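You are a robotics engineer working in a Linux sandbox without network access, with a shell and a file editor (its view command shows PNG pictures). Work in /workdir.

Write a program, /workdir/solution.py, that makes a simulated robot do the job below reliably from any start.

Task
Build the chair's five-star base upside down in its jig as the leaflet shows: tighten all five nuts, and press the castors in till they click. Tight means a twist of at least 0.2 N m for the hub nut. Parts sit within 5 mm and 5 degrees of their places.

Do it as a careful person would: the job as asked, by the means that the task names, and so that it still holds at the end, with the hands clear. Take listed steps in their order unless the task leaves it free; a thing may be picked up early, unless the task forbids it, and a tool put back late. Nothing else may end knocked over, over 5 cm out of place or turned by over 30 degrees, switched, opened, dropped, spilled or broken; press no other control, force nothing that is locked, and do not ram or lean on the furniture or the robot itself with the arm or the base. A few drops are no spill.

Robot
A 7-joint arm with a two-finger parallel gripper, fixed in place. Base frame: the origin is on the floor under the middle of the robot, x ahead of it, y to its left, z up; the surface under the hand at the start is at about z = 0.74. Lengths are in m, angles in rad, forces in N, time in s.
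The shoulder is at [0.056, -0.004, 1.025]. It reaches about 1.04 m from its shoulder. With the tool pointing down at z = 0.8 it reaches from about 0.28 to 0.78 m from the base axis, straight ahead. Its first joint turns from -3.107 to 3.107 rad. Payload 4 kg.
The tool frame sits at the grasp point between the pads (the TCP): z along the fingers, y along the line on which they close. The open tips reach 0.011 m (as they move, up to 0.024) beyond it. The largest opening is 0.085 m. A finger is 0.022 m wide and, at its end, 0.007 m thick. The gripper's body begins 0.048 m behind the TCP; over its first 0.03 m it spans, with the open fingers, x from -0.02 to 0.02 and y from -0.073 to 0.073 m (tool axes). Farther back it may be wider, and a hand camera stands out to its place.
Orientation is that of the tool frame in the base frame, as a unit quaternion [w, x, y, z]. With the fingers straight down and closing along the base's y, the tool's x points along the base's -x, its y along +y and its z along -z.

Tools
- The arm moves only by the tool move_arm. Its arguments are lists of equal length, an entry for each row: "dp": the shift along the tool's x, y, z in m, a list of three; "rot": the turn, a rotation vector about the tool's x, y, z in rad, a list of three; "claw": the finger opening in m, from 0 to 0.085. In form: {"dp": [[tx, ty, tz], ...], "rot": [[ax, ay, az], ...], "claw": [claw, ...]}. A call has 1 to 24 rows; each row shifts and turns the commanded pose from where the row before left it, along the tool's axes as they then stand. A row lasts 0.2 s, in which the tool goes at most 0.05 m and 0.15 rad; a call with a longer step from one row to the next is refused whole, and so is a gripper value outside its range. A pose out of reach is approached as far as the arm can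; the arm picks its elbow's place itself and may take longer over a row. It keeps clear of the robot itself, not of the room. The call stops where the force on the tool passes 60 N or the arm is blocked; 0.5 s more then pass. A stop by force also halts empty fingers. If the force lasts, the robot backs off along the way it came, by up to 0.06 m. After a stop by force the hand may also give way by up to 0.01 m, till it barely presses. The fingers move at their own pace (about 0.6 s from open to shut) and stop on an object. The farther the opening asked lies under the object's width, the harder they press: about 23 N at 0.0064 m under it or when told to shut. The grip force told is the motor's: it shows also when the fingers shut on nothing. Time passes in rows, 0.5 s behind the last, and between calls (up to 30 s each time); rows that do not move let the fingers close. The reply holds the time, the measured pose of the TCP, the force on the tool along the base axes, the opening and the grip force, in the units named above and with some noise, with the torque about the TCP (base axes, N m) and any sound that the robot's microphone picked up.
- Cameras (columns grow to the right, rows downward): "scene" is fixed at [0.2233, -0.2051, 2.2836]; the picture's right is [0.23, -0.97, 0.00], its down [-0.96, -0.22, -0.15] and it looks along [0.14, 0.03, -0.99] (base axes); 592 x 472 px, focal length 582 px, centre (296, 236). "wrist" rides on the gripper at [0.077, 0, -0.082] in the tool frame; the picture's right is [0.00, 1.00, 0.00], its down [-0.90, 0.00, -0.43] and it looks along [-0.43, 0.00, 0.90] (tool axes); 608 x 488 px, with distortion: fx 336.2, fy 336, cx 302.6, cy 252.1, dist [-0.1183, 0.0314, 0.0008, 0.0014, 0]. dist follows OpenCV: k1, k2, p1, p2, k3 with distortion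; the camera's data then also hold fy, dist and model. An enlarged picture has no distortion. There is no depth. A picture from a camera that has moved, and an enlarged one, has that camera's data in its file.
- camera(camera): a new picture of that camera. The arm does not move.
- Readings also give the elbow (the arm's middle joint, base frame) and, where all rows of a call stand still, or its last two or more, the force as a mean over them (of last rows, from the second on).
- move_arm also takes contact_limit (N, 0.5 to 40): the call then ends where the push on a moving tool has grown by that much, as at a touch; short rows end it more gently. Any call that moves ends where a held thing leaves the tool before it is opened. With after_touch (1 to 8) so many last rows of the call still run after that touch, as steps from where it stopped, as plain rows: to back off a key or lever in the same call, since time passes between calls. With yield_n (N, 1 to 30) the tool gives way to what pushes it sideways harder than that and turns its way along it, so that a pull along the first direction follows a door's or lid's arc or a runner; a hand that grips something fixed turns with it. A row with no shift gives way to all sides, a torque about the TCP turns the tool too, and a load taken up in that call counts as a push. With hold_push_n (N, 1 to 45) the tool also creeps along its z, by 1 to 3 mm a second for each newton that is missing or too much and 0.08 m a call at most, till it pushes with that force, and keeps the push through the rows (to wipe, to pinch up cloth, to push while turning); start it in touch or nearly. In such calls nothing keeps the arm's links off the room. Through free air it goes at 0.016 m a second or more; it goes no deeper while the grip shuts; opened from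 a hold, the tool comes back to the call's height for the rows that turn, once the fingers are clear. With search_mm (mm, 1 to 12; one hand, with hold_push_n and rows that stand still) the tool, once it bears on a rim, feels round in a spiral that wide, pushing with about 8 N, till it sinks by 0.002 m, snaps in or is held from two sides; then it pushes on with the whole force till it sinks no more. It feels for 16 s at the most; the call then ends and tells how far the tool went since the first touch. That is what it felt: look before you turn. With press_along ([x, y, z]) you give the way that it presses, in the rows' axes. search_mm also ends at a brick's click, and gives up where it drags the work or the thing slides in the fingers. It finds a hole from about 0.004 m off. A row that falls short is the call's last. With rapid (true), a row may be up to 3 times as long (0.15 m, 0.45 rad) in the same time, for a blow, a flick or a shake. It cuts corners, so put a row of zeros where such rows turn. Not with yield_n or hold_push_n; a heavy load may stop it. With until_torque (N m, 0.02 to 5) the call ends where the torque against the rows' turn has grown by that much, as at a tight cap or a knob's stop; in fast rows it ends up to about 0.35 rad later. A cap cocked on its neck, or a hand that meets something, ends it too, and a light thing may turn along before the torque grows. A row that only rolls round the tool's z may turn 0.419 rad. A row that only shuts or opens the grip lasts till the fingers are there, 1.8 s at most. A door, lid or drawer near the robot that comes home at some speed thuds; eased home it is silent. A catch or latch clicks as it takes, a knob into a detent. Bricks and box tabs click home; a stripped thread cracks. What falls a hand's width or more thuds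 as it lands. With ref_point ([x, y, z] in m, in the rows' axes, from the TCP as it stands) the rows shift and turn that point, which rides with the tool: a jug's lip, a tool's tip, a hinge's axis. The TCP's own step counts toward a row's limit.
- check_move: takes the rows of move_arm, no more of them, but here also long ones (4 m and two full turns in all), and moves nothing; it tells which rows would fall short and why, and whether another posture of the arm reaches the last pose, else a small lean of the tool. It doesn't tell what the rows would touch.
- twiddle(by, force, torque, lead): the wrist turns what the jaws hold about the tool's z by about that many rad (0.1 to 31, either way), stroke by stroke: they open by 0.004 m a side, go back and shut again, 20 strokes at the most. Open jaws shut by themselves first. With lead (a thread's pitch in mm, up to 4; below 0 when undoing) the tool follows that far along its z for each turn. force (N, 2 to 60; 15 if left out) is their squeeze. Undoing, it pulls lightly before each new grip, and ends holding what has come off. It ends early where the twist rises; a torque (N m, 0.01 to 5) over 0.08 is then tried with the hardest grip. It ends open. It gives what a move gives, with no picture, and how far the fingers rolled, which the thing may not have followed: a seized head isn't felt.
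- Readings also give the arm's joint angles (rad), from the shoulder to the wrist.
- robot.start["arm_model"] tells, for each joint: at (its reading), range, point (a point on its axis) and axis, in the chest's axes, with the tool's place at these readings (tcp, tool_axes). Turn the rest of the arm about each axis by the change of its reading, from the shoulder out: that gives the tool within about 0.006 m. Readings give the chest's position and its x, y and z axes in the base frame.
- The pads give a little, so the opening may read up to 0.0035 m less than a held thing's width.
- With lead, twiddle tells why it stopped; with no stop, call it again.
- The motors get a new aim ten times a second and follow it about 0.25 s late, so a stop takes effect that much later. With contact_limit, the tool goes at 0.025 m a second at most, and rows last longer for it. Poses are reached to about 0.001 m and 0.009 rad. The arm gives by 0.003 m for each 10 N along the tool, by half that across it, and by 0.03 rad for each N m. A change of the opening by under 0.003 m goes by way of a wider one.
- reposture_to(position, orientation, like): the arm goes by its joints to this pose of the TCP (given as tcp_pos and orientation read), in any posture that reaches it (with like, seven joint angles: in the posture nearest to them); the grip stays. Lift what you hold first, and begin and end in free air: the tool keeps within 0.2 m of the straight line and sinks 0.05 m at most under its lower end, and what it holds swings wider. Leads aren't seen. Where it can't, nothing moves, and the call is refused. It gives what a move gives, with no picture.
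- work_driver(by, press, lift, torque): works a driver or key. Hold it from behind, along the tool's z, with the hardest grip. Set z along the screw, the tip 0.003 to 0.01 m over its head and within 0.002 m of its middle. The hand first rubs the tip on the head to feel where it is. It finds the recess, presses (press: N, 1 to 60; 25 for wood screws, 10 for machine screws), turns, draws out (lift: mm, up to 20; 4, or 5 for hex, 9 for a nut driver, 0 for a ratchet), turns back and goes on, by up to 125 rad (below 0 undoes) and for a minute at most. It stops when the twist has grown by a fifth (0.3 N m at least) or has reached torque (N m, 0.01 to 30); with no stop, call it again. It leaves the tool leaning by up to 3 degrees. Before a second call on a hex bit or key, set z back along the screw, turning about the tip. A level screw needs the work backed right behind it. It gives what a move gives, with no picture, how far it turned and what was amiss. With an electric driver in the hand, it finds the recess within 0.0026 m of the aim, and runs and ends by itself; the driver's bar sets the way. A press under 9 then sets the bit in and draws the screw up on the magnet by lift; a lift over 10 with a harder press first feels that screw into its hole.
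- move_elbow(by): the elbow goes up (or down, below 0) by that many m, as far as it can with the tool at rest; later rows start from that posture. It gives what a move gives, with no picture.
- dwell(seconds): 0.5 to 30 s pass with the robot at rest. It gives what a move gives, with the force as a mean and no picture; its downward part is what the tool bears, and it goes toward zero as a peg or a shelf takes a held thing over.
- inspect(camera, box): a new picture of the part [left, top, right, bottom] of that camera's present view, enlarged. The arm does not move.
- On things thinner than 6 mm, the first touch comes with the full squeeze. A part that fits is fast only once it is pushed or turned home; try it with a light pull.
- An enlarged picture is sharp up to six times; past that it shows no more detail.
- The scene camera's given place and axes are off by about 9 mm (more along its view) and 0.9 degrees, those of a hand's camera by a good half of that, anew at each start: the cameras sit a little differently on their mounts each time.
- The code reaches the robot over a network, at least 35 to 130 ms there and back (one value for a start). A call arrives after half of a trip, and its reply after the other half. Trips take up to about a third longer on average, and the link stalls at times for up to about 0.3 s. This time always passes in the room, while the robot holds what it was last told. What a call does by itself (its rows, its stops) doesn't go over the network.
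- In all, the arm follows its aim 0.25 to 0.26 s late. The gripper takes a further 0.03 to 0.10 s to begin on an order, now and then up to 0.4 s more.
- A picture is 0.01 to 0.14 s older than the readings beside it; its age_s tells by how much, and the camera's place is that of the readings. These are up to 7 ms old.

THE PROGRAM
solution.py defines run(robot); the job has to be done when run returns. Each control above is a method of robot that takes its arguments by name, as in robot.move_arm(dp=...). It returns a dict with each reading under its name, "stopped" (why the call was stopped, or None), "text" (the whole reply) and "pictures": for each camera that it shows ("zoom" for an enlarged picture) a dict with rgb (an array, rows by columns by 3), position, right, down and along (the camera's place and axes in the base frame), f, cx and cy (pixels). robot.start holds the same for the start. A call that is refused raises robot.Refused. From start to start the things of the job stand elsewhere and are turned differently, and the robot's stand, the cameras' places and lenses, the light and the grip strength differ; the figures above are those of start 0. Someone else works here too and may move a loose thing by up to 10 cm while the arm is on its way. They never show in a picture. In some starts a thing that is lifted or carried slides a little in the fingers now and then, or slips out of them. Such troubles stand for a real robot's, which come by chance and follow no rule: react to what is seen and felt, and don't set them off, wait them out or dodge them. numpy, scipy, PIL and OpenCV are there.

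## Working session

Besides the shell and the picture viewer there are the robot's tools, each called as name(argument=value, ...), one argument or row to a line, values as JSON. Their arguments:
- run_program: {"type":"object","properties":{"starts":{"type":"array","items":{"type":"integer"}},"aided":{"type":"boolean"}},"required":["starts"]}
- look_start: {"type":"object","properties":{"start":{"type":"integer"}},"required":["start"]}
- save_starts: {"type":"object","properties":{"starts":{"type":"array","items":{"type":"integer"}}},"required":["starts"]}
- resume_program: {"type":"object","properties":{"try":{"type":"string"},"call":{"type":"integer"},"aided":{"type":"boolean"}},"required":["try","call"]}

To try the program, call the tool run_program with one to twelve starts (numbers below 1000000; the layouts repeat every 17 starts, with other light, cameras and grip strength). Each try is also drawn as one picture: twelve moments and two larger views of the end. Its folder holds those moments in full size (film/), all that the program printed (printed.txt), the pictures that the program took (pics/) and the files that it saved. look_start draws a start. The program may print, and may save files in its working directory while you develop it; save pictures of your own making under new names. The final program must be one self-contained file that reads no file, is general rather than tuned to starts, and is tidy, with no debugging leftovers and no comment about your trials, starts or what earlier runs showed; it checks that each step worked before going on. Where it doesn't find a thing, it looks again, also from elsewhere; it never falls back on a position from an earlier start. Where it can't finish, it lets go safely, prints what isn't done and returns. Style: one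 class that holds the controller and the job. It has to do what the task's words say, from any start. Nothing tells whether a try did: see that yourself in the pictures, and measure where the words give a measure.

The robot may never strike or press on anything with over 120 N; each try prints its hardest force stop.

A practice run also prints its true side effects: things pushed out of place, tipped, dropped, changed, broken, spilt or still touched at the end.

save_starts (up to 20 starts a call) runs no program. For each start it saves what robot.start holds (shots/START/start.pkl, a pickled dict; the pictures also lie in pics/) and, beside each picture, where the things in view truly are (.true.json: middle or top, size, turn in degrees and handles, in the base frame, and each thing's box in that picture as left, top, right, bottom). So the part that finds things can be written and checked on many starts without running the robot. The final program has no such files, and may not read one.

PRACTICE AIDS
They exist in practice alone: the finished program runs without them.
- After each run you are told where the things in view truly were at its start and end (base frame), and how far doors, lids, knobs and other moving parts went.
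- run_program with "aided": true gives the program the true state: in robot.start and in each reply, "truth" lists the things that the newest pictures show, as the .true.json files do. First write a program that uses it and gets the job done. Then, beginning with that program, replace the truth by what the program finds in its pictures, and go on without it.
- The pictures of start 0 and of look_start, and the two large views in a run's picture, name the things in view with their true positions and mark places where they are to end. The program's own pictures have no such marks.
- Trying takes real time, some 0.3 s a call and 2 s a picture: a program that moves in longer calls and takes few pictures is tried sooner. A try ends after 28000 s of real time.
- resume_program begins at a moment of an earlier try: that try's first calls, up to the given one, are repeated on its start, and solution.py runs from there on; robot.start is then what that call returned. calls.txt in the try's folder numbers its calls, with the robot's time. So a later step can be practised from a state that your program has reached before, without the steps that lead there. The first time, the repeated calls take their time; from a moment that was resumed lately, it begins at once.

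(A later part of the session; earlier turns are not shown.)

```bash
cd /workdir && wc -l src/* && cat src/a_head.py src/c_class.py src/d_move.py
```

```text
  420 src/a_head.py
  152 src/b_see.py
   28 src/c_class.py
  170 src/d_move.py
  310 src/e_find.py
  266 src/f_hand.py
  281 src/g_job.py
 1627 total
"""Builds a chair's five-star base upside down in its jig: hub, legs, clamp plate, nuts, castors.

Every thing is a model made of convex solids. The wrist camera finds a part by its colour and outline and
measures it, on the table and again in the hand, by fitting the model's edges to the picture. Poses are
4x4 matrices in the base frame. A step that fails raises RuntimeError; the part is then sought again,
turned back upright by regrasping if it has fallen over, and the step is repeated.
"""
from itertools import product
from types import SimpleNamespace

import cv2
import numpy as np
from numpy.linalg import inv, norm
from scipy import ndimage
from scipy.spatial import ConvexHull
from scipy.spatial.transform import Rotation

UP = np.array([0.0, 0.0, 1.0])
FIFTH = 2 * np.pi / 5
TABLE = 0.74                   # rough height of the table; the jig gives the exact one
SHOULDER = np.array([0.06, 0.0, 1.025])
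UPPER_ARM, FOREARM, WRIST = 0.421, 0.314, 0.3095
SPAN = (0.255, 0.725)          # usable distances from the shoulder to the wrist joint
STRENGTH = 34.5                # the shoulder's usable torque
OPEN = 0.085
AREA = np.array([(0.1, -0.95), (1.15, 0.95)])      # corners of the maps
CELL, FINE = 0.003, 0.001                          # grids of the colour maps and of the height maps

STUD_CIRCLE, STUD_TOP = 0.066, 0.0595      # on the hub, from its underside
LEG_LENGTH, SOCKET_TOP = 0.204, 0.038      # on a leg, from the foot of its root hole
AXLE = (0.019, 0.0, 0.063)                 # on a castor, from the end of its stem
PITCH_MM, THREAD = 1.25, 0.0066            # a nut's pitch, and how far it is screwed down
TORQUE = 0.27                              # asked of each nut, with a reserve over the 0.2 N m that it needs


def pose(at=(0, 0, 0), turn=(0, 0, 0)):
    """Pose from a position and a rotation vector."""
    result = np.eye(4)
    result[:3, :3], result[:3, 3] = Rotation.from_rotvec(turn).as_matrix(), at
    return result


BACK = pose((0, 0, -0.04))                     # how the hand draws back from a thing
RACKED = pose((0, 0, 0.0085), (0, 0.05, 0))    # how a castor stands over the table in its rack


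def spin(angle):
    return pose(turn=angle * UP)


def spins(count):
    return [spin(2 * np.pi * k / count) for k in range(count)]


def turned_about(point, turn):
    return pose(point) @ turn @ inv(pose(point))


def raised(frame, height):
    return pose(height * UP) @ frame


def placed(frame, points):
    return np.asarray(points) @ frame[:3, :3].T + frame[:3, 3]


def rotation(frame):
    return Rotation.from_matrix(frame[:3, :3]).as_rotvec()


def yaw(frame):
    """Turn about the vertical of a pose, or of each in an array, whether its z points up or down."""
    sign = np.sign(frame[..., 2, 2])
    return np.arctan2(frame[..., 1, 0] - sign * frame[..., 0, 1], frame[..., 0, 0] + sign * frame[..., 1, 1])


def tilt(frame):
    return np.arccos(np.clip(frame[..., 2, 2], -1, 1))


def wrap(angle):
    return (angle + np.pi) % (2 * np.pi) - np.pi


def polar(point):
    """Bearing and distance of a point from the arm's first joint."""
    x, y = point[..., 0] - SHOULDER[0], point[..., 1] - SHOULDER[1]
    return np.arctan2(y, x), np.hypot(x, y)


def around(bearing, distance, height):
    return np.array([SHOULDER[0] + distance * np.cos(bearing), SHOULDER[1] + distance * np.sin(bearing), height])


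def hand_pose(at, heading, lean=0.0):
    """Fingers down and the camera towards the heading; lean swings the fingertips that way."""
    return pose(at, heading * UP) @ pose(turn=(0, -lean, 0)) @ pose(turn=(np.pi, 0, 0))


def arm_shape(tool):
    """For a tool pose, elbow up: the distance and bearing of the wrist, and the slopes of upper arm and forearm."""
    line = tool[..., :3, 3] - WRIST * tool[..., :3, 2] - SHOULDER
    span = norm(line, axis=-1)
    slope = np.arcsin(line[..., 2] / span)
    upper, lower = (np.arccos(np.clip((one ** 2 + span ** 2 - other ** 2) / (2 * one * span), -1, 1))
                    for one, other in ((UPPER_ARM, FOREARM), (FOREARM, UPPER_ARM)))
    return span, np.arctan2(line[..., 1], line[..., 0]), slope + upper, slope - lower


def joint_angles(tool):
    """The arm's plainest posture for a tool pose."""
    _, bearing, upper, lower = arm_shape(tool)
    wrist = inv(spin(bearing) @ pose(turn=(0, np.pi / 2 - lower, 0))) @ tool
    sign = 1 if wrist[0, 2] > 0 else -1
    return [bearing, np.pi / 2 - upper, 0.0, upper - lower, -np.arctan2(sign * wrist[1, 2], sign * wrist[0, 2]),
            sign * tilt(wrist), np.arctan2(sign * wrist[2, 1], sign * wrist[2, 0])]


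def wrist_bend(tool):
    """The way the fingers point, along the forearm and upwards from it."""
    _, bearing, _, slope = arm_shape(tool)
    outward, upward = np.cos(bearing) * tool[..., 0, 2] + np.sin(bearing) * tool[..., 1, 2], tool[..., 2, 2]
    return np.cos(slope) * outward + np.sin(slope) * upward, np.cos(slope) * upward - np.sin(slope) * outward


def in_reach(tool):
    """Whether the arm gets to a tool pose with its wrist neither straight nor bent to the limit."""
    span, bearing, _, _ = arm_shape(tool)
    along = wrist_bend(tool)[0]
    return (SPAN[0] < span) & (span < SPAN[1]) & (np.cos(2.0) < along) & (along < np.cos(0.15)) & (abs(bearing) < 2)


def within_reach(tool):
    """The nearest pose to which the arm stretches at the same height and attitude."""
    wrist = placed(tool, (0, 0, -WRIST))
    bearing, distance = polar(wrist)
    limits = np.sqrt(np.maximum(np.square(SPAN) - (wrist[2] - SHOULDER[2]) ** 2, 0))
    return pose(around(bearing, np.clip(distance, *limits), wrist[2]) - wrist) @ tool


def strain(tool):
    """How awkward a tool pose is for the arm; infinite where it or the way up from it is out of reach."""
    span, bearing, _, _ = arm_shape(tool)
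    lean = np.pi - tilt(tool)
    cost = 0.3 * lean ** 2 + 0.003 * wrap(yaw(tool) - bearing) ** 2 + 5 * np.maximum(0, span - SPAN[1] + 0.03)
    cost += 2 * np.maximum(0, wrist_bend(tool)[1] + 0.3)
    return np.where(in_reach(tool) & in_reach(raised(tool, 0.05)) & (lean < 1.1), cost, np.inf)


def burden(tool, weight):
    """Torque on the shoulder at a tool pose, with a load of that weight in the hand."""
    _, _, upper, lower = arm_shape(tool)
    elbow = UPPER_ARM * np.cos(upper)
    return 19.4 * elbow + 19.6 * (elbow + FOREARM * np.cos(lower)) + (11.1 + weight) * polar(tool[:3, 3])[1]


def fingertip(width):
    """How far the fingertips reach beyond the TCP at this opening."""
    return np.sqrt(0.0575 ** 2 - (width / 2 - 0.0057) ** 2) - 0.033


def circle(radius, x=0.0, y=0.0, corners=32):
    angles = np.arange(corners) * 2 * np.pi / corners
    return (x, y) + radius / np.cos(np.pi / corners) * np.c_[np.cos(angles), np.sin(angles)]


def rounded(centres, radius):
    """Outline of a convex polygon whose corners are arcs about these centres."""
    points = np.vstack([circle(radius, x, y, 20) for x, y in centres])
    return points[ConvexHull(points).vertices]


def oblong(start, end, half, radius):
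    return rounded(product((start + radius, end - radius), (radius - half, half - radius)), radius)


def prism(outline, *heights):
    return np.vstack([np.c_[outline, np.full(len(outline), z)] for z in heights])


def fivefold(solids):
    return [placed(turn, solid) for turn in spins(5) for solid in solids]


def skin(solids, spacing):
    """Points spread over the surfaces of convex solids, with all their corners."""
    points = []
    for corners in solids:
        for a, b, c in corners[ConvexHull(corners).simplices]:
            steps = np.linspace(0, 1, int(max(norm(b - a), norm(c - a)) / spacing) + 2)
            shares = np.stack(np.meshgrid(steps, steps), -1).reshape(-1, 2)
            points.append(a + shares[shares.sum(1) < 1.001] @ [b - a, c - a])
    points = np.vstack(points)
    return np.vstack([points[np.unique((points / spacing).round(), axis=0, return_index=True)[1]], *solids])


def outside(body, points):
    """How far points lie outside a convex body."""
    return (points @ body.planes[:, :3].T + body.planes[:, 3]).max(1)


def gap(model, points):
    """How near points come to a model, up to 0.01 m; below zero where they lie in it."""
    least = 0.01
    for body in model.bodies:
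        least = outside(body, points[norm(points - body.middle, axis=1) < body.radius + least]).min(initial=least)
    return least


def height_at(heights, points):
    """Values of a height map under these points."""
    cells = np.clip(((points[..., :2] - AREA[0]) / FINE).astype(int), 0, np.array(heights.shape) - 1)
    return heights[cells[..., 0], cells[..., 1]]


def headroom(heights, frames, points):
    """How far the points, at a pose or at each in an array, stand over a height map."""
    points = points @ np.swapaxes(frames[..., :3, :3], -1, -2) + frames[..., None, :3, 3]
    return (points[..., 2] - height_at(heights, points)).min(-1)


def edge_samples(start, end, one, other, spacing):
    """Samples of an edge: place, direction and the normals of the two faces that meet there."""
    count = max(1, round(norm(end - start) / spacing))
    return [(start + (k + 0.5) / count * (end - start), (end - start) / norm(end - start), one, other)
            for k in range(count)]


def convex_body(corners, spacing):
    hull = ConvexHull(corners)
    normals, edges = hull.equations[:, :3], []
    for (face, k), other in np.ndenumerate(hull.neighbors):
        if other > face and normals[face] @ normals[other] < 0.9999:
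            edges += edge_samples(*corners[np.delete(hull.simplices[face], k)], normals[face], normals[other], spacing)
    middle = corners.mean(0)
    return SimpleNamespace(corners=corners, planes=np.unique(hull.equations.round(6), axis=0), edges=np.array(edges),
                           middle=middle, radius=norm(corners - middle, axis=1).max())


def shape(solids, marks=(), bores=(), spacing=0.003):
    """Model from the corners of convex solids and from outlines on level faces; of a bore only the near side shows."""
    bodies, edges = [convex_body(corners, spacing) for corners in solids], []
    for body in bodies:
        gaps = [outside(other, body.edges[:, 0]) for other in bodies if other is not body]
        edges += list(body.edges[np.min(gaps, axis=0) > 1e-4] if gaps else body.edges)
    for outline, is_bore in [(mark, False) for mark in marks] + [(bore, True) for bore in bores]:
        for start, end in zip(outline, np.roll(outline, -1, 0)):
            edges += edge_samples(start, end, UP, np.cross(UP, end - start) if is_bore else -UP, spacing)
    return SimpleNamespace(bodies=bodies, edges=np.array(edges), corners=np.vstack(solids))


def jig_fittings():
    """The white parts on one arm of the jig: the hub's stop, the leg's pad and its two guides."""
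    stop = placed(spin(FIFTH / 2), prism(oblong(0.079, 0.088, 0.017, 0.002), 0.012, 0.0185))
    pad = prism(oblong(0.225, 0.2866, 0.024, 0.003), 0.012, 0.02)
    return [stop, pad] + [prism(oblong(0.226, 0.247, 0.0035, 0.001) + (0, y), 0.02, 0.031) for y in (0.0185, -0.0185)]


def jig_shape():
    arm = prism(oblong(0.0, 0.292, 0.0277, 0.008), 0.0, 0.012)
    return shape([prism(circle(0.101, corners=90), 0.0, 0.012)] + fivefold([arm] + jig_fittings()[:2]),
                 marks=fivefold([prism(circle(0.004, 0.15, corners=16), 0.0122)]), spacing=0.005)


def leaflet_shape():
    """The leaflet on its slanting stand, from the middle of its lower edge."""
    return shape([np.array([(x, y, z) for x, z in ((0.0, 0.003), (0.14, 0.266), (0.14, 0.003))
                            for y in (0.209, -0.209)])], spacing=0.005)


def stud_solid(x):
    shank, end = circle(0.004, x, corners=16), circle(0.003, x, corners=16)
    return np.vstack([prism(shank, 0.008, STUD_TOP - 0.001), prism(end, STUD_TOP)])


def pentagon_shape(thickness, collar, solids=(), bores=()):
    outline = rounded([0.0785 * turn[:2, 0] for turn in spins(5)], 0.014)
    return shape([prism(outline, 0.0, thickness), prism(circle(0.0285), 0.0, collar)] + fivefold(solids),
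                 bores=[prism(circle(0.025), collar)] + fivefold(bores))


def leg_shape():
    top = prism(oblong(-0.0135, 0.0335, 0.0135, 0.003), 0.032)
    root = np.vstack([prism(oblong(-0.015, 0.035, 0.015, 0.0045), 0.0, 0.0305), top])
    shaft = np.array([(x, side * (half - inset), z)
                      for x, half, height in ((0.035, 0.015, 0.031), (0.192, 0.0115, 0.0235)) for side in (1, -1)
                      for inset, z in ((0.004, 0), (0, 0.004), (0, height - 0.004), (0.004, height))])
    boss, hole = circle(0.0146, LEG_LENGTH), circle(0.0045, corners=24)
    model = shape([root, shaft, np.vstack([prism(circle(0.012, LEG_LENGTH), 0.0), prism(boss, 0.003, SOCKET_TOP)])],
                  marks=[top, prism(hole, 0.032), prism(hole, 0.0), prism(boss, SOCKET_TOP),
                         prism(circle(0.0062, LEG_LENGTH, corners=24), SOCKET_TOP)])
    flanks = [sample for k, side in ((1, 1), (2, 1), (5, -1), (6, -1))
              for sample in edge_samples(shaft[k], shaft[k + 8], (0, side, 1.1), (0, -side, 1.1), 0.003)]
    model.edges = np.vstack([model.edges, flanks])
    return model


def castor_shape(frame):
    upright = pose(AXLE, (np.pi / 2, 0, 0))
    wheels = [np.vstack([prism(circle(0.0248), 0.0105 * side, 0.0228 * side),
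                         prism(circle(0.0238), 0.0098 * side, 0.024 * side)]) for side in (1, -1)]
    caps = [prism(circle(0.0126), 0.024 * side, 0.0255 * side) for side in (1, -1)]
    stem = np.vstack([prism(circle(0.0053), 0.003, 0.022), prism(circle(0.004), 0.0)])
    housing = prism(oblong(-0.02, 0.02, 0.019, 0.008), -0.0099, 0.0099)
    barrel = np.vstack([prism(circle(0.0098), 0.022), prism(circle(0.0077), 0.051)])
    solids = [placed(upright, solid) for solid in wheels + caps + [housing]] + [stem, barrel]
    return shape([placed(frame, solid) for solid in solids], spacing=0.002)


def nut_shape():
    lobes, collar = circle(0.0123, corners=12), circle(0.0092, corners=24)
    body = np.vstack([prism(lobes, 0.004, 0.0135), prism(circle(0.0116, corners=12), 0.014), prism(collar, 0.002)])
    rings = [prism(circle(radius, corners=24), z) for radius, z in product((0.0042, 0.0059), (0.0, 0.014))]
    return shape([body, prism(collar, 0.0, 0.002)], marks=rings + [prism(collar, 0.0)], spacing=0.0015)


def finger_solids(width, tip=None):
    inner, tip = width / 2, tip or fingertip(width)
    links = [(0.011, [(inner, tip), (inner + 0.007, tip), (inner + 0.013, tip - 0.0375), (inner, tip - 0.0375)]),
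             (0.0135, [(inner + 0.013, tip - 0.033), (inner + 0.031, tip - 0.048), (0.07, -0.085), (0.02, -0.08)]),
             (0.0195, [(inner + 0.003, tip - 0.04), (inner + 0.014, tip - 0.044), (0.02, -0.08), (0.01, -0.07)])]
    return [np.array([(x, side * y, z) for x in (half, -half) for y, z in outline])
< truncated lines 332-355 >
...08), **{**usual, **traits})


def thing_of(kind, frame, place=None, sure=True):
    """A thing at a pose. place: the number of the seat that it is on. sure: whether it was seen there."""
    return SimpleNamespace(kind=kind, frame=frame, place=place, sure=sure)


def middle_of(thing):
    return placed(thing.frame, thing.kind.middle)


def slants(kind, frame):
    """How far a thing at this pose is tilted from each of its attitudes."""
    ups = np.array([pose(turn=turn)[2, :3] for turn, _ in kind.attitudes])
    return np.arccos(np.clip(np.max([ups @ (frame @ turn)[2, :3] for turn in spins(kind.fold)], axis=0), -1, 1))


def attitude_of(kind, frame):
    return int(slants(kind, frame).argmin())


def matched(kind, frame, other):
    """Of the poses in which a thing looks the same as in this one, the nearest to the other."""
    return min((frame @ turn for turn in spins(kind.fold)), key=lambda one: norm(one - other))


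def misfit(kind, frame, other):
    """How far a thing's corners lie apart at two poses, its symmetry apart."""
    return norm(placed(matched(kind, frame, other) - other, kind.model.corners), axis=1).max()


def fixture_kinds():
    rack = shape([prism(oblong(-0.189, 0.189, 0.0245, 0.002), 0.0, 0.029)], spacing=0.005)
    return (kind_of("jig", jig_shape(), colour="wood", level=0.012, fold=5),
            kind_of("jig's fittings", shape(fivefold(jig_fittings()), spacing=0.005), fold=5),
            kind_of("rack", rack, colour="wood", level=0.015, fold=2, twist=0.04, support=0.35),
            kind_of("racked castor", castor_shape(RACKED), count=5, level=0.07, turns=4, twist=0.25, support=0.55),
            kind_of("leaflet", leaflet_shape(), colour="any", level=0.01, turns=2, support=0.6))


def part_kinds():
    def all_round(height, count, cost=0.0):
        return [((0, 0, height), turn[:3, 0], cost) for turn in spins(2 * count)[:count]]

    x, y, z = np.eye(3)
    quarter = np.pi / 2
    studs = [STUD_CIRCLE * turn[:3, 0] for turn in spins(5)]
    hole = prism(circle(0.0045, STUD_CIRCLE, corners=16), 0.006)
    shaft = [((along, 0, height), line, cost) for along, cost in ((0.078, 0.0), (0.055, 0.6), (0.1, 0.6))
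             for height, line in ((0.016, y), (0.0145, z))]
    treads = [(AXLE + offset * y, (np.cos(angle), 0, np.sin(angle)), 1.0)
              for offset, angle in product((0.0185, -0.0185), np.radians(np.arange(0, 180, 20)))]
    return (
        kind_of("hub", pentagon_shape(0.008, 0.0395, solids=[stud_solid(STUD_CIRCLE)]), level=0.006, fold=5, support=0.55,
                holds=all_round(0.032, 20), bite=0.012, width=0.0565, opening=0.072, entry=0.007, pins=studs,
                weight=6.0),
        kind_of("leg", leg_shape(), count=5, level=0.03, turns=2, support=0.4,
                lookalikes=[turned_about((0.102, 0, 0.014), end @ pose(turn=k * quarter * x))
                            for end in spins(2) for k in range(4)],
                attitudes=[(quarter * turn, 0.0) for turn in (0 * x, -y, x, -x, 2 * x)],
                holds=shaft, bite=0.012, width=0.0283, opening=0.042, side=0.45, entry=STUD_TOP - 0.008, front=0.03,
                feel=0.9),
        kind_of("clamp plate", pentagon_shape(0.006, 0.022, bores=[hole]), level=0.005, fold=5,
                holds=all_round(0.016, 20), bite=0.007, width=0.0565, opening=0.072, entry=STUD_TOP - 0.04, pins=studs),
        kind_of("nut", nut_shape(), count=5, colour="orange", level=0.011, fold=12, twist=0.26,
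                lookalikes=[turned_about(0.008 * z, pose(turn=2 * quarter * x))],
                attitudes=[(0 * x, 0.7), (quarter * x, 0.2), (2 * quarter * x, 0.0)],
                holds=all_round(0.009, 6) + all_round(0.006, 6, 0.3), bite=0.006, width=0.0255, opening=0.038, side=0.25,
                entry=0.0065, feel=1.5),
        kind_of("castor", castor_shape(pose()), count=5, level=0.025, twist=0.25, support=0.55,
                attitudes=[(0.94 * y, 0.45), (-1.71 * y, 0.45), (quarter * x, 0.0), (-quarter * x, 0.0)],
                holds=[(AXLE, y, 0.0)] + treads, bite=0.016, width=0.052, opening=0.066, entry=0.0215, front=0.03))


class ChairBase:
    """The controller and the job."""

    def __init__(self, robot):
        self.robot = robot
        self.chance = np.random.default_rng(0)
        self.claw, self.heard = OPEN, ""
        self.held = None                # the part in the hand: kind, grip, pinch
        self.read(robot.start)
        self.camera_in_tool = inv(self.tool) @ self.mount_of(robot.start["pictures"]["wrist"])
        camera = placed(self.camera_in_tool, prism(oblong(-0.028, 0.028, 0.025, 0.006), -0.033, 0.011))
        self.hand_body = skin([palm_solid(0.003), camera, prism(circle(0.05, corners=8), -0.16, -WRIST)], 0.009)
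        self.correction = np.eye(4)     # the camera's true pose in its given one
        self.table, self.table_tint, self.desk = TABLE, None, None
        self.surveys = 0
        self.setbacks = 0               # failed steps since the last part came home
        self.jig, self.fittings, self.rack, self.racked, self.leaflet = fixture_kinds()
        self.hub, self.leg, self.plate, self.nut, self.castor = self.kinds = part_kinds()
        self.fixed = []                 # the jig, first, and the other fixtures
        self.loose = []                 # parts lying about, in the order in which to take them
        self.built = []                 # parts that are home

    def things(self, but=None):
        return [thing for thing in self.fixed + self.loose + self.built if thing is not but]

    def forget(self, thing):
        self.loose = [other for other in self.loose if other is not thing]

    # Moving

    def read(self, reply):
        w, x, y, z = reply["orientation"]
        self.tool = pose(reply["tcp_pos"], Rotation.from_quat([x, y, z, w]).as_rotvec())
        self.width, self.joints = reply["width"], reply["joint angles"]
        self.force = np.array(reply.get("mean force", reply["force"]))
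        self.heard += str(reply.get("heard") or "")
        if self.held and (self.width < 0.5 * self.held.kind.width or "left the tool" in (reply["stopped"] or "")):
            raise RuntimeError(f"the {self.part_with().kind.name} slipped out of the fingers")
        return reply

    def carried(self):
        return thing_of(self.held.kind, self.tool @ self.held.grip, sure=False)

    def part_with(self):
        """Counts the held part as loose again, and as the next to be looked for."""
        self.loose.insert(0, self.carried())
        self.held = None
        return self.loose[0]

    def follow(self, path, still=0, **options):
        """Runs through these tool poses, one a row, and rests for some rows. Returns why it stopped, if it did."""
        rows = [inv(before) @ after for before, after in zip([self.tool] + path, path)] + [np.eye(4)] * still
        for first in range(0, len(rows), 24):
            if first and not self.is_at(path[:first][-1], slack=2):
                break
            batch = rows[first:first + 24]
            reply = self.read(self.robot.move_arm(dp=[row[:3, 3].tolist() for row in batch],
                                                  rot=[rotation(row).tolist() for row in batch],
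                                                  claw=[self.claw] * len(batch), **options))
            if reply["stopped"]:
                return reply["stopped"]
        return None

    def is_at(self, target, slack=1):
        error = inv(self.tool) @ target
        return norm(error[:3, 3]) < 0.015 * slack and norm(rotation(error)) < 0.05 * slack

    def straight(self, target, step=0.03, **options):
        """Moves the TCP, or the origin of what it holds, along a straight line."""
        grip = self.held.grip if self.held else np.eye(4)
        start, end = self.tool @ grip, target @ grip
        shift, turn = end[:3, 3] - start[:3, 3], rotation(inv(start) @ end)
        count = int(max(norm(shift) / step, norm(turn) / 0.1)) + 1
        return self.follow([pose(shift * k / count) @ start @ pose(turn=turn * k / count) @ inv(grip)
                            for k in range(1, count + 1)], **options)

    def creep(self, target, limit, step=0.004):
        """Moves to the target, unless a push of that many newtons builds up. Tells whether one did."""
        free = self.force
        for _ in range(3):
            if not self.straight(target, step, contact_limit=limit):
                return False
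            self.follow([], still=3)
            if norm(self.force - free) > limit / 2:
                break
        return True

    def nudge(self, target, still=0):
        """One small step to the target's height and most of the way to the rest of it, since small moves overshoot."""
        shift = (target[:3, 3] - self.tool[:3, 3]) * (0.65, 0.65, 1.0)
        self.straight(pose(shift) @ self.tool @ pose(turn=0.65 * rotation(inv(self.tool) @ target)), still=still)

    def settle(self, target, pins=((0, 0, 0),)):
        """Nudges the tool until the pins, given in its axes, stand where they would at the target."""
        for tolerance in np.linspace(0.0003, 0.0008, 14):
            error = placed(target, pins) - placed(self.tool, pins)
            askew = norm(rotation(inv(self.tool) @ target))
            if norm(error * (1, 1, 0.4), axis=1).max() < tolerance and askew < 25 * tolerance:
                break
            self.nudge(target)

    def set_claw(self, opening):
        if opening != self.claw:
            self.claw = opening
            self.follow([], still=1)

    def weigh(self, rows=8):
        """Mean upward force on the tool at rest."""
        self.follow([], still=rows)
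        return self.force[2]

    def relief(self, things, margin):
        """Height map of the table with these things on it, each widened by the margin."""
        heights = np.full(((AREA[1] - AREA[0]) / FINE).astype(int), self.table, np.float32)
        for thing in things:
            for body in thing.kind.model.bodies:
                corners, planes = placed(thing.frame, body.corners), body.planes @ inv(thing.frame)
                outline = np.clip((corners[:, :2] - AREA[0]) / FINE, 0, np.array(heights.shape) - 1).astype(np.int32)
                low = outline.min(0)
                mask = np.zeros(outline.max(0) - low + 1, np.uint8)
                cells = np.argwhere(cv2.fillConvexPoly(mask, cv2.convexHull(np.fliplr(outline - low).copy()), 1)) + low
                roof = planes[planes[:, 2] > 0.2]
                tops = -((AREA[0] + (cells + 0.5) * FINE) @ roof[:, :2].T + roof[:, 3]) / roof[:, 2]
                heights[tuple(cells.T)] = np.maximum(heights[tuple(cells.T)], tops.min(1, initial=corners[:, 2].max()))
        return ndimage.maximum_filter(heights, 2 * round(margin / FINE) + 1)

    def safe_heights(self, tools):
        """TCP heights at which the hand and its load, posed like this, pass over all that is or may be there."""
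        movable = [thing for thing in self.loose if thing.kind is not self.castor]
        heights = np.maximum(self.relief(self.things(), 0.015), self.relief(movable, 0.1))
        floor = 0.02 if self.held else 0.05 if self.fixed and all(thing.sure for thing in self.loose) else 0.12
        heights = np.maximum(heights, self.table + floor)
        return tools[:, 2, 3] + 0.012 - headroom(heights, tools, self.hand_points())

    def hand_points(self):
        """Points on the hand and its load, in the tool's axes."""
        load = [placed(self.held.grip, self.held.kind.skin)] if self.held else []
        return np.vstack([self.hand_body, skin(finger_solids(self.width), 0.005), *load])

    def under_open_sky(self, tool):
        """A tool pose, drawn back along the fingers as far as is needed for the way up from it to be free."""
        tools = np.array([tool @ pose(-back * UP) for back in np.arange(0, 0.13, 0.02)])
        return tools[np.argmax(headroom(self.relief(self.things(), 0.008), tools, self.hand_points()) > 0)]

    def travel(self, target):
        """Rises, swings round the first joint over what is in the way, and sinks to the target."""
        def coordinates(tool, joints):
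            bearing, distance = polar(tool[:3, 3])
            roll = joints[4] + joints[6]
            return np.r_[bearing, distance, tool[2, 3], roll + wrap(yaw(tool) - bearing - roll),
                         rotation(spin(-bearing) @ tool @ inv(hand_pose((0, 0, 0), yaw(tool) - bearing)))]

        def tool_at(point):
            return within_reach(pose(around(*point[:3]), point[0] * UP) @ pose(turn=point[4:]) @ hand_pose((0, 0, 0), point[3]))

        def line(one, other):
            return np.linspace(one, other, int(norm((other - one) * [200, 200, 200, 50, 50, 50, 50])) + 2)

        if abs(self.joints[2]) > 0.8:
            self.read(self.robot.move_elbow(by=0.2))
        start, end = coordinates(self.tool, self.joints), coordinates(target, joint_angles(target))
        if abs(end[3]) > 2.9 and abs(end[3] - start[3]) > np.pi and abs(start[3]) > 2:
            end[3] -= 2 * np.pi * np.sign(end[3])
        flight = line(start, end)
        needed = np.maximum(flight[:, 2], self.safe_heights(np.array([tool_at(point) for point in flight])))
        ramps = 0.002 * abs(np.subtract.outer(*[np.arange(len(flight))] * 2))
        flight[:, 2] = (needed - ramps).max(1)
        step, path = 0.027 if self.held else 0.039, [self.tool]
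        for stretch in (line(start, flight[0]), flight, line(flight[-1], end)):
            for tool in map(tool_at, stretch):
                row = inv(path[-1]) @ tool
                if norm(row[:3, 3]) > step or norm(rotation(row)) > 0.115:
                    path.append(tool)
            path.append(tool)
        if abs(self.joints[4]) < 1.9:
            stopped = self.follow(path[1:])
            if not stopped and not self.is_at(tool) and self.is_at(tool, slack=3):
                stopped = self.straight(tool)
            if self.is_at(tool):
                return
            if norm(self.force) > 15:
                raise RuntimeError(f"the arm was stopped on its way: {stopped}")
        self.repose(tool, flight[:, 2].max() + 0.07)

    def repose(self, target, height):
        """Goes over the target at that height by the joints, where the present posture can't follow, and sinks to it."""
        self.straight(within_reach(raised(self.tool, max(0.0, height - self.tool[2, 3]))))
        above = within_reach(raised(target, height - target[2, 3]))
        x, y, z, w = Rotation.from_matrix(above[:3, :3]).as_quat()
        try:
            self.read(self.robot.reposture_to(position=above[:3, 3].tolist(), orientation=[w, x, y, z],
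                                              like=np.clip(joint_angles(above), -3, 3).tolist()))
        except self.robot.Refused as reason:
            raise RuntimeError(f"the arm can't get there: {reason}")
        self.straight(target)
        if not self.is_at(target):
            raise RuntimeError("the arm fell short")
```

```bash
cd /workdir && cat src/f_hand.py
```

```text
    # Planning grasps

    def site(self, thing):
        """What the hand must keep off as it moves this thing, and the points of the hand that might touch."""
        kind, others = thing.kind, self.things(but=thing)
        fingers = finger_solids(kind.opening, fingertip(kind.width))
        site = SimpleNamespace(tight=self.relief(others, 0.0), roomy=self.relief(others, 0.003),
                               open=skin(fingers, 0.004), shut=skin(finger_solids(kind.width + 0.004), 0.004))
        site.whole = np.vstack([site.open, self.hand_body])
        site.outline = site.whole[ConvexHull(site.whole).vertices]
        return site

    def crowding(self, site, tool):
        """Cost of how near the hand comes to other things, there and as it draws back; infinite where it touches one."""
        if headroom(site.tight, tool, site.open) < 0.001 or headroom(site.roomy, tool, self.hand_body) < 0.002:
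            return np.inf
        if headroom(site.tight, tool, site.shut) < 0.0 or headroom(site.roomy, tool @ BACK, site.whole) < 0.002:
            return np.inf
        return 0.0 if headroom(site.roomy, tool, site.open) > 0.001 else 0.3

    def lowest(self, site, tools):
        """Height over the table of the hand's lowest point, for an array of tool poses."""
        return (tools[:, 2, :3] @ site.outline.T).min(1) + tools[:, 2, 3] - self.table

    def grasps(self, thing, site):
        """Ways to take a thing, easiest first, with more left to chance after setbacks.

        The grip is what the thing has once it has squared up to the pads.
        """
        kind, ways, daring = thing.kind, [], 0.1 * np.clip(self.setbacks - 1, 0, 3)
        styles = np.array(list(product(np.linspace(-1.2, 1.2, 41), (1.0, 0.7, 0.35), (0.0, 0.005, -0.005))))
        local = np.array([hand_pose((0, 0, 0), 0.0, lean) @ pose((shift, 0, bite * kind.bite - fingertip(kind.width)))
                          for lean, bite, shift in styles])
        slight = 0.25 * (1 - styles[:, 1]) + 60 * abs(styles[:, 2])
        for (point, line, cost), sign in product(kind.holds, (1, -1)):
            across = sign * thing.frame[:3, :3] @ line
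            if abs(across[2]) > 0.6:
                continue
            heading, slope = np.arctan2(-across[0], across[1]), np.arcsin(across[2])
            square = pose(placed(thing.frame, point), heading * UP) @ pose(turn=(slope, 0, 0))
            grips = inv(square @ local) @ thing.frame
            for side in np.unique(np.linspace(-1, 1, 9) * kind.side):
                tools = square @ pose(turn=(side, 0, 0)) @ local
                costs = cost + strain(tools) + slight + side ** 2 + self.chance.uniform(0, daring, len(tools))
                ways += [SimpleNamespace(cost=costs[k], tool=tools[k], grip=grips[k], pinch=point)
                         for k in np.nonzero(np.isfinite(costs) & (self.lowest(site, tools) > 0.0022))[0]]
        return sorted(ways, key=lambda way: way.cost)

    @staticmethod
    def fumbling(thing, site, way):
        """Cost of how near the hand comes to the thing itself before it grips; infinite where it would push it."""
        model, into = thing.kind.model, inv(way.grip)
        near = inv(thing.frame) @ way.tool
        least = min(gap(model, placed(into @ pose(back * BACK[:3, 3]) @ inv(into) @ near, site.whole)) for back in (0, 0.5))
        if least < 0.0005 or gap(model, placed(into, site.shut)) < 0.0:
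            return np.inf
        return (100 * max(0.0, 0.003 - least)) ** 2

    def landing(self, grip, site, goals, limit):
        """Cost and number of the easiest goal for a thing in this grip, and how far over it the hand must let go."""
        tools = goals.frames @ inv(grip)
        level = np.nonzero(abs(tools[:, 2, 1]) < 0.12)[0]
        tools = tools[level]
        lifts = np.maximum(0.0, 0.0022 - self.lowest(site, tools))
        tools[:, 2, 3] += lifts
        costs = np.where(lifts < 0.012, goals.costs[level] + strain(tools) + 30 * lifts, np.inf)
        best = limit, None, 0.0
        for k in np.argsort(costs)[:8]:
            if costs[k] < best[0]:
                best = min(best, (costs[k] + self.crowding(site, tools[k]), level[k], lifts[k]), key=lambda one: one[0])
        return best

    def plan(self, thing, site, goals):
        """The easiest grasp that leaves room for the hand where the thing lies and at one of the goals, or None."""
        kind, best, chosen, tried = thing.kind, np.inf, None, set()
        for way in self.grasps(thing, site) if len(goals.frames) else []:
            if way.cost + goals.costs.min() >= best:
                break
            if way.grip.tobytes() in tried or goals.aimed and placed(way.grip, kind.pins[0])[0] < kind.front:
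                continue
            cost = way.cost + self.crowding(site, way.tool)
            if cost < best:
                more, k, lift = self.landing(way.grip, site, goals, best - cost)
                if k is None:
                    tried.add(way.grip.tobytes())
                elif (cost := cost + more + self.fumbling(thing, site, way)) < best:
                    best, chosen = cost, way
                    way.thing, way.place, way.goal = thing, goals.places[k], raised(goals.frames[k], lift)
        return chosen

    @staticmethod
    def goals_of(entries, aimed):
        """Goals from their seat numbers, poses and costs. For an aimed move the camera has to see the thing's pins."""
        places, frames, costs = zip(*entries) if entries else ((), (), ())
        return SimpleNamespace(places=places, frames=np.array(frames), costs=np.array(costs), aimed=aimed)

    def resting(self, kind, frame):
        """The pose into which a thing falls that is let go on the table like this."""
        turn = pose(turn=kind.attitudes[attitude_of(kind, frame)][0])
        swing = min((frame @ same @ inv(turn) for same in spins(kind.fold)), key=tilt)
        frame = pose(placed(frame, kind.middle), yaw(swing) * UP) @ turn @ pose(-kind.middle)
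        return raised(frame, self.table - placed(frame, kind.model.corners)[:, 2].min())

    def rests(self, thing, site, attitudes):
        """Goals on the roomiest parts of the table for a thing in these attitudes, or tilted so as to fall into them."""
        kind, entries = thing.kind, []
        room = ndimage.distance_transform_edt(site.tight < self.table + 0.001) * FINE
        spots = np.array([around(bearing, distance, self.table)
                          for bearing, distance in product(np.arange(-1.3, 1.3, 0.04), np.arange(0.34, 0.68, 0.02))])
        merits = np.minimum(np.minimum(height_at(room, spots), self.inland(spots)), kind.size + 0.06)
        merits -= 0.06 * norm(spots - middle_of(thing), axis=1)
        for _ in range(4):
            spot, merit = spots[merits.argmax()], merits.max()
            merits[norm(spots - spot, axis=1) < 0.08] = -1.0
            for number in attitudes:
                turn, slack = kind.attitudes[number]
                tips = np.unique(slack * np.vstack([np.eye(3)[:2], -np.eye(3)[:2], np.zeros(3)]), axis=0)
                for tip, heading in product(tips, spins(12)):
                    frame = pose(spot) @ heading @ pose(turn=tip) @ pose(turn=turn) @ pose(-kind.middle)
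                    frame = raised(frame, self.table - placed(frame, kind.model.corners)[:, 2].min())
                    points = placed(frame, kind.skin)
                    if min(height_at(room, points).min(), self.inland(points).min()) > 0.015:
                        entries += [(None, frame @ same, 0.5 * number + 0.3 * norm(tip) + 5 * (0.2 - merit))
                                    for same in spins(kind.fold)]
        return self.goals_of(entries, aimed=False)

    def seating(self, thing, site):
        """A plan that brings a thing to a seat, or else a castor into a socket any way round; or None."""
        kind, seats = thing.kind, self.open_seats(thing.kind)
        if thing.place is not None:
            return self.plan(thing, site, self.goals_of([(thing.place, dict(seats)[thing.place], 0.0)], aimed=False))
        if kind is self.nut and tilt(thing.frame) > 0.5:
            return None
        plan = self.plan(thing, site, self.goals_of(
            [(place, seat @ turn, 0.5 * k) for k, (place, seat) in enumerate(seats) for turn in spins(kind.fold)], True))
        if not plan and kind is self.castor:
            plan = self.plan(thing, site, self.goals_of(
                [(place, seat @ turn, 0.0) for (place, seat), turn in product(seats, spins(16))
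                 if polar(seat[:3, 3])[1] < 0.68], aimed=True))
        return plan

    def shifting(self, thing, site, attitudes):
        """A plan that sets a thing down in one of these attitudes, if possible so that it can be taken further; or None."""
        kind, goals, plans = thing.kind, self.rests(thing, site, attitudes), []
        while len(plans) < 6 and (plan := self.plan(thing, site, goals)):
            after = thing_of(kind, self.resting(kind, plan.goal))
            if self.seating(after, site):
                return plan
            if self.plan(after, site, self.rests(after, site, range(attitude_of(kind, after.frame)))):
                return plan
            plans.append(plan)
            goals.costs += 2 * np.maximum(0.0, 1.2 - norm((goals.frames - plan.goal)[:, :3, :3], axis=(1, 2)))
        return plans[0] if plans else None

    def next_move(self, thing):
        """A plan that takes a thing to a seat, else into a handier attitude, else to a handier place; or None."""
        site, attitude = self.site(thing), attitude_of(thing.kind, thing.frame)
        plan = self.seating(thing, site)
        if plan or thing.place is not None:
            return plan
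        return self.shifting(thing, site, range(attitude)) or self.shifting(thing, site, [attitude])

    # Handling

    def approach(self, plan):
        """Goes in front of the thing and measures it from close by. Tells whether the plan still holds."""
        thing, kind = plan.thing, plan.thing.kind
        self.set_claw(kind.opening)
        front = self.backed_off(plan, 0.075)
        self.travel(self.under_open_sky(front))
        if not self.is_at(front):
            self.straight(front)
        view = self.picture()
        sight = middle_of(thing) - self.eye(view)[:3, 3]
        depth = 0.0 if kind is self.leg and thing.frame[2, 0] > 0.9 else 0.008
        frame, support = self.measure(kind.model, thing.frame, [view], (depth, 0.008, 0, 0, 0, kind.twist),
                                      pose(middle_of(thing), np.arctan2(sight[1], sight[0]) * UP))
        self.note("pick", kind, frame, thing.frame, support)
        if support < 0.85 * kind.support:
            self.forget(thing)
            self.loose.insert(0, thing_of(kind, thing.frame, sure=False))
            raise RuntimeError(f"the {kind.name} is no longer where it was seen")
        before, plan.tool, thing.frame = plan.tool, frame @ inv(thing.frame) @ plan.tool, frame
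        return norm((plan.tool - before)[:3, 3]) < 0.003 and norm(rotation(inv(before) @ plan.tool)) < 0.15

    @staticmethod
    def backed_off(plan, distance):
        """The grasp's tool pose, drawn back between the faces that the pads will hold."""
        return pose(-distance * (plan.thing.frame @ inv(plan.grip))[:3, 2]) @ plan.tool

    def grasp(self, plan):
        """Takes hold of the thing from just in front of it."""
        thing, kind, tool = plan.thing, plan.thing.kind, plan.tool
        thing.sure = False
        self.straight(self.backed_off(plan, 0.05))
        if self.creep(self.backed_off(plan, 0.001), 4, step=0.03):
            raise RuntimeError(f"the fingers met something on their way to the {kind.name}")
        self.settle(tool)
        self.set_claw(0.0)
        self.follow([], still=2)
        if abs(self.width - kind.width) > 0.005:
            raise RuntimeError(f"the fingers closed to {self.width:.3f} m and not on the {kind.name}")
        offset = (inv(self.tool) @ tool)[:3, 3] * (1, 0, 1)
        self.held = SimpleNamespace(kind=kind, grip=pose(offset) @ plan.grip, pinch=plan.pinch)
        self.forget(thing)

    def check_grip(self, view):
        """Measures how the held thing sits in the fingers, where it may have slid or swung. Tells whether that worked."""
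        held, kind = self.held, self.held.kind
        pivot = view.tool @ pose(placed(held.grip, held.pinch))
        turn = 0.04 if kind.fold == 1 else 0.08
        frame, support = self.measure(kind.model, view.tool @ held.grip, [view],
                                      (0.003, 0.001, 0.0006, 0.01, 0.04, turn), pivot)
        needed = support + 0.1
        for swing, sink in ((0.0, 0.0), (-0.2, 0.0), (0.2, 0.0), (0.0, 0.014)):
            guess = raised(pivot @ pose(turn=(0, swing, 0)) @ inv(pivot) @ view.tool @ held.grip, -sink)
            wide = self.measure(kind.model, guess, [view], (0.012, 0.0015, 0.01, 0.03, 0.13, turn), pivot)
            if wide[1] > needed:
                (frame, support), needed = wide, wide[1]
        self.note("grip", kind, inv(view.tool) @ frame, held.grip, support)
        if support > 0.5 * kind.support:
            held.grip = inv(view.tool) @ frame
        return support > 0.5 * kind.support

    def holding(self, frame):
        """Tool pose that brings the held thing to this pose."""
        return frame @ inv(self.held.grip)

    def lift(self):
        """Lifts the held thing clear. Where the arm is stretched too far for its weight, it is first slid nearer."""
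        kind, heights = self.held.kind, self.relief(self.things(), 0.004)
        while burden(self.tool, kind.weight) > STRENGTH:
            bearing = polar(self.tool[:3, 3])[0]
            steps = [pose(-0.03 * spin(bearing + swerve)[:3, 0]) for swerve in (0.0, 0.5, -0.5, 1.0, -1.0)]
            steps = [step for step in steps if headroom(heights, step @ self.carried().frame, kind.skin) > -0.002]
            if not steps or self.creep(steps[0] @ self.tool, 14, step=0.01):
                break
        self.straight(within_reach(raised(self.tool, 0.03)), step=0.008)

    def let_go(self, opening):
        """Opens the fingers and draws them back clear."""
        self.held = None
        self.set_claw(opening)
        self.straight(within_reach(self.under_open_sky(self.tool @ BACK)), step=0.015)

    def set_down(self, frame):
        """Lowers the held thing to this pose on the table, or until it bears, and lets go."""
        self.travel(self.holding(raised(frame, 0.03)))
        self.check_grip(self.picture())
        if not self.creep(self.holding(raised(frame, 0.003)), 3):
            self.settle(self.holding(raised(frame, 0.003)))
            self.creep(self.holding(frame), 3, step=0.001)
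        self.let_go(self.part_with().kind.opening)

    def put_down(self):
        """Sets the held thing down wherever there is room for it."""
        thing = self.carried()
        site = self.site(thing)
        goals = self.rests(thing, site, range(len(thing.kind.attitudes)))
        _, k, lift = self.landing(self.held.grip, site, goals, np.inf) if len(goals.frames) else (None, None, 0.0)
        if k is None:
            self.creep(raised(self.tool, self.table - placed(thing.frame, thing.kind.model.corners)[:, 2].min()), 3)
            self.let_go(self.part_with().kind.opening)
        else:
            self.set_down(raised(goals.frames[k], lift))
```

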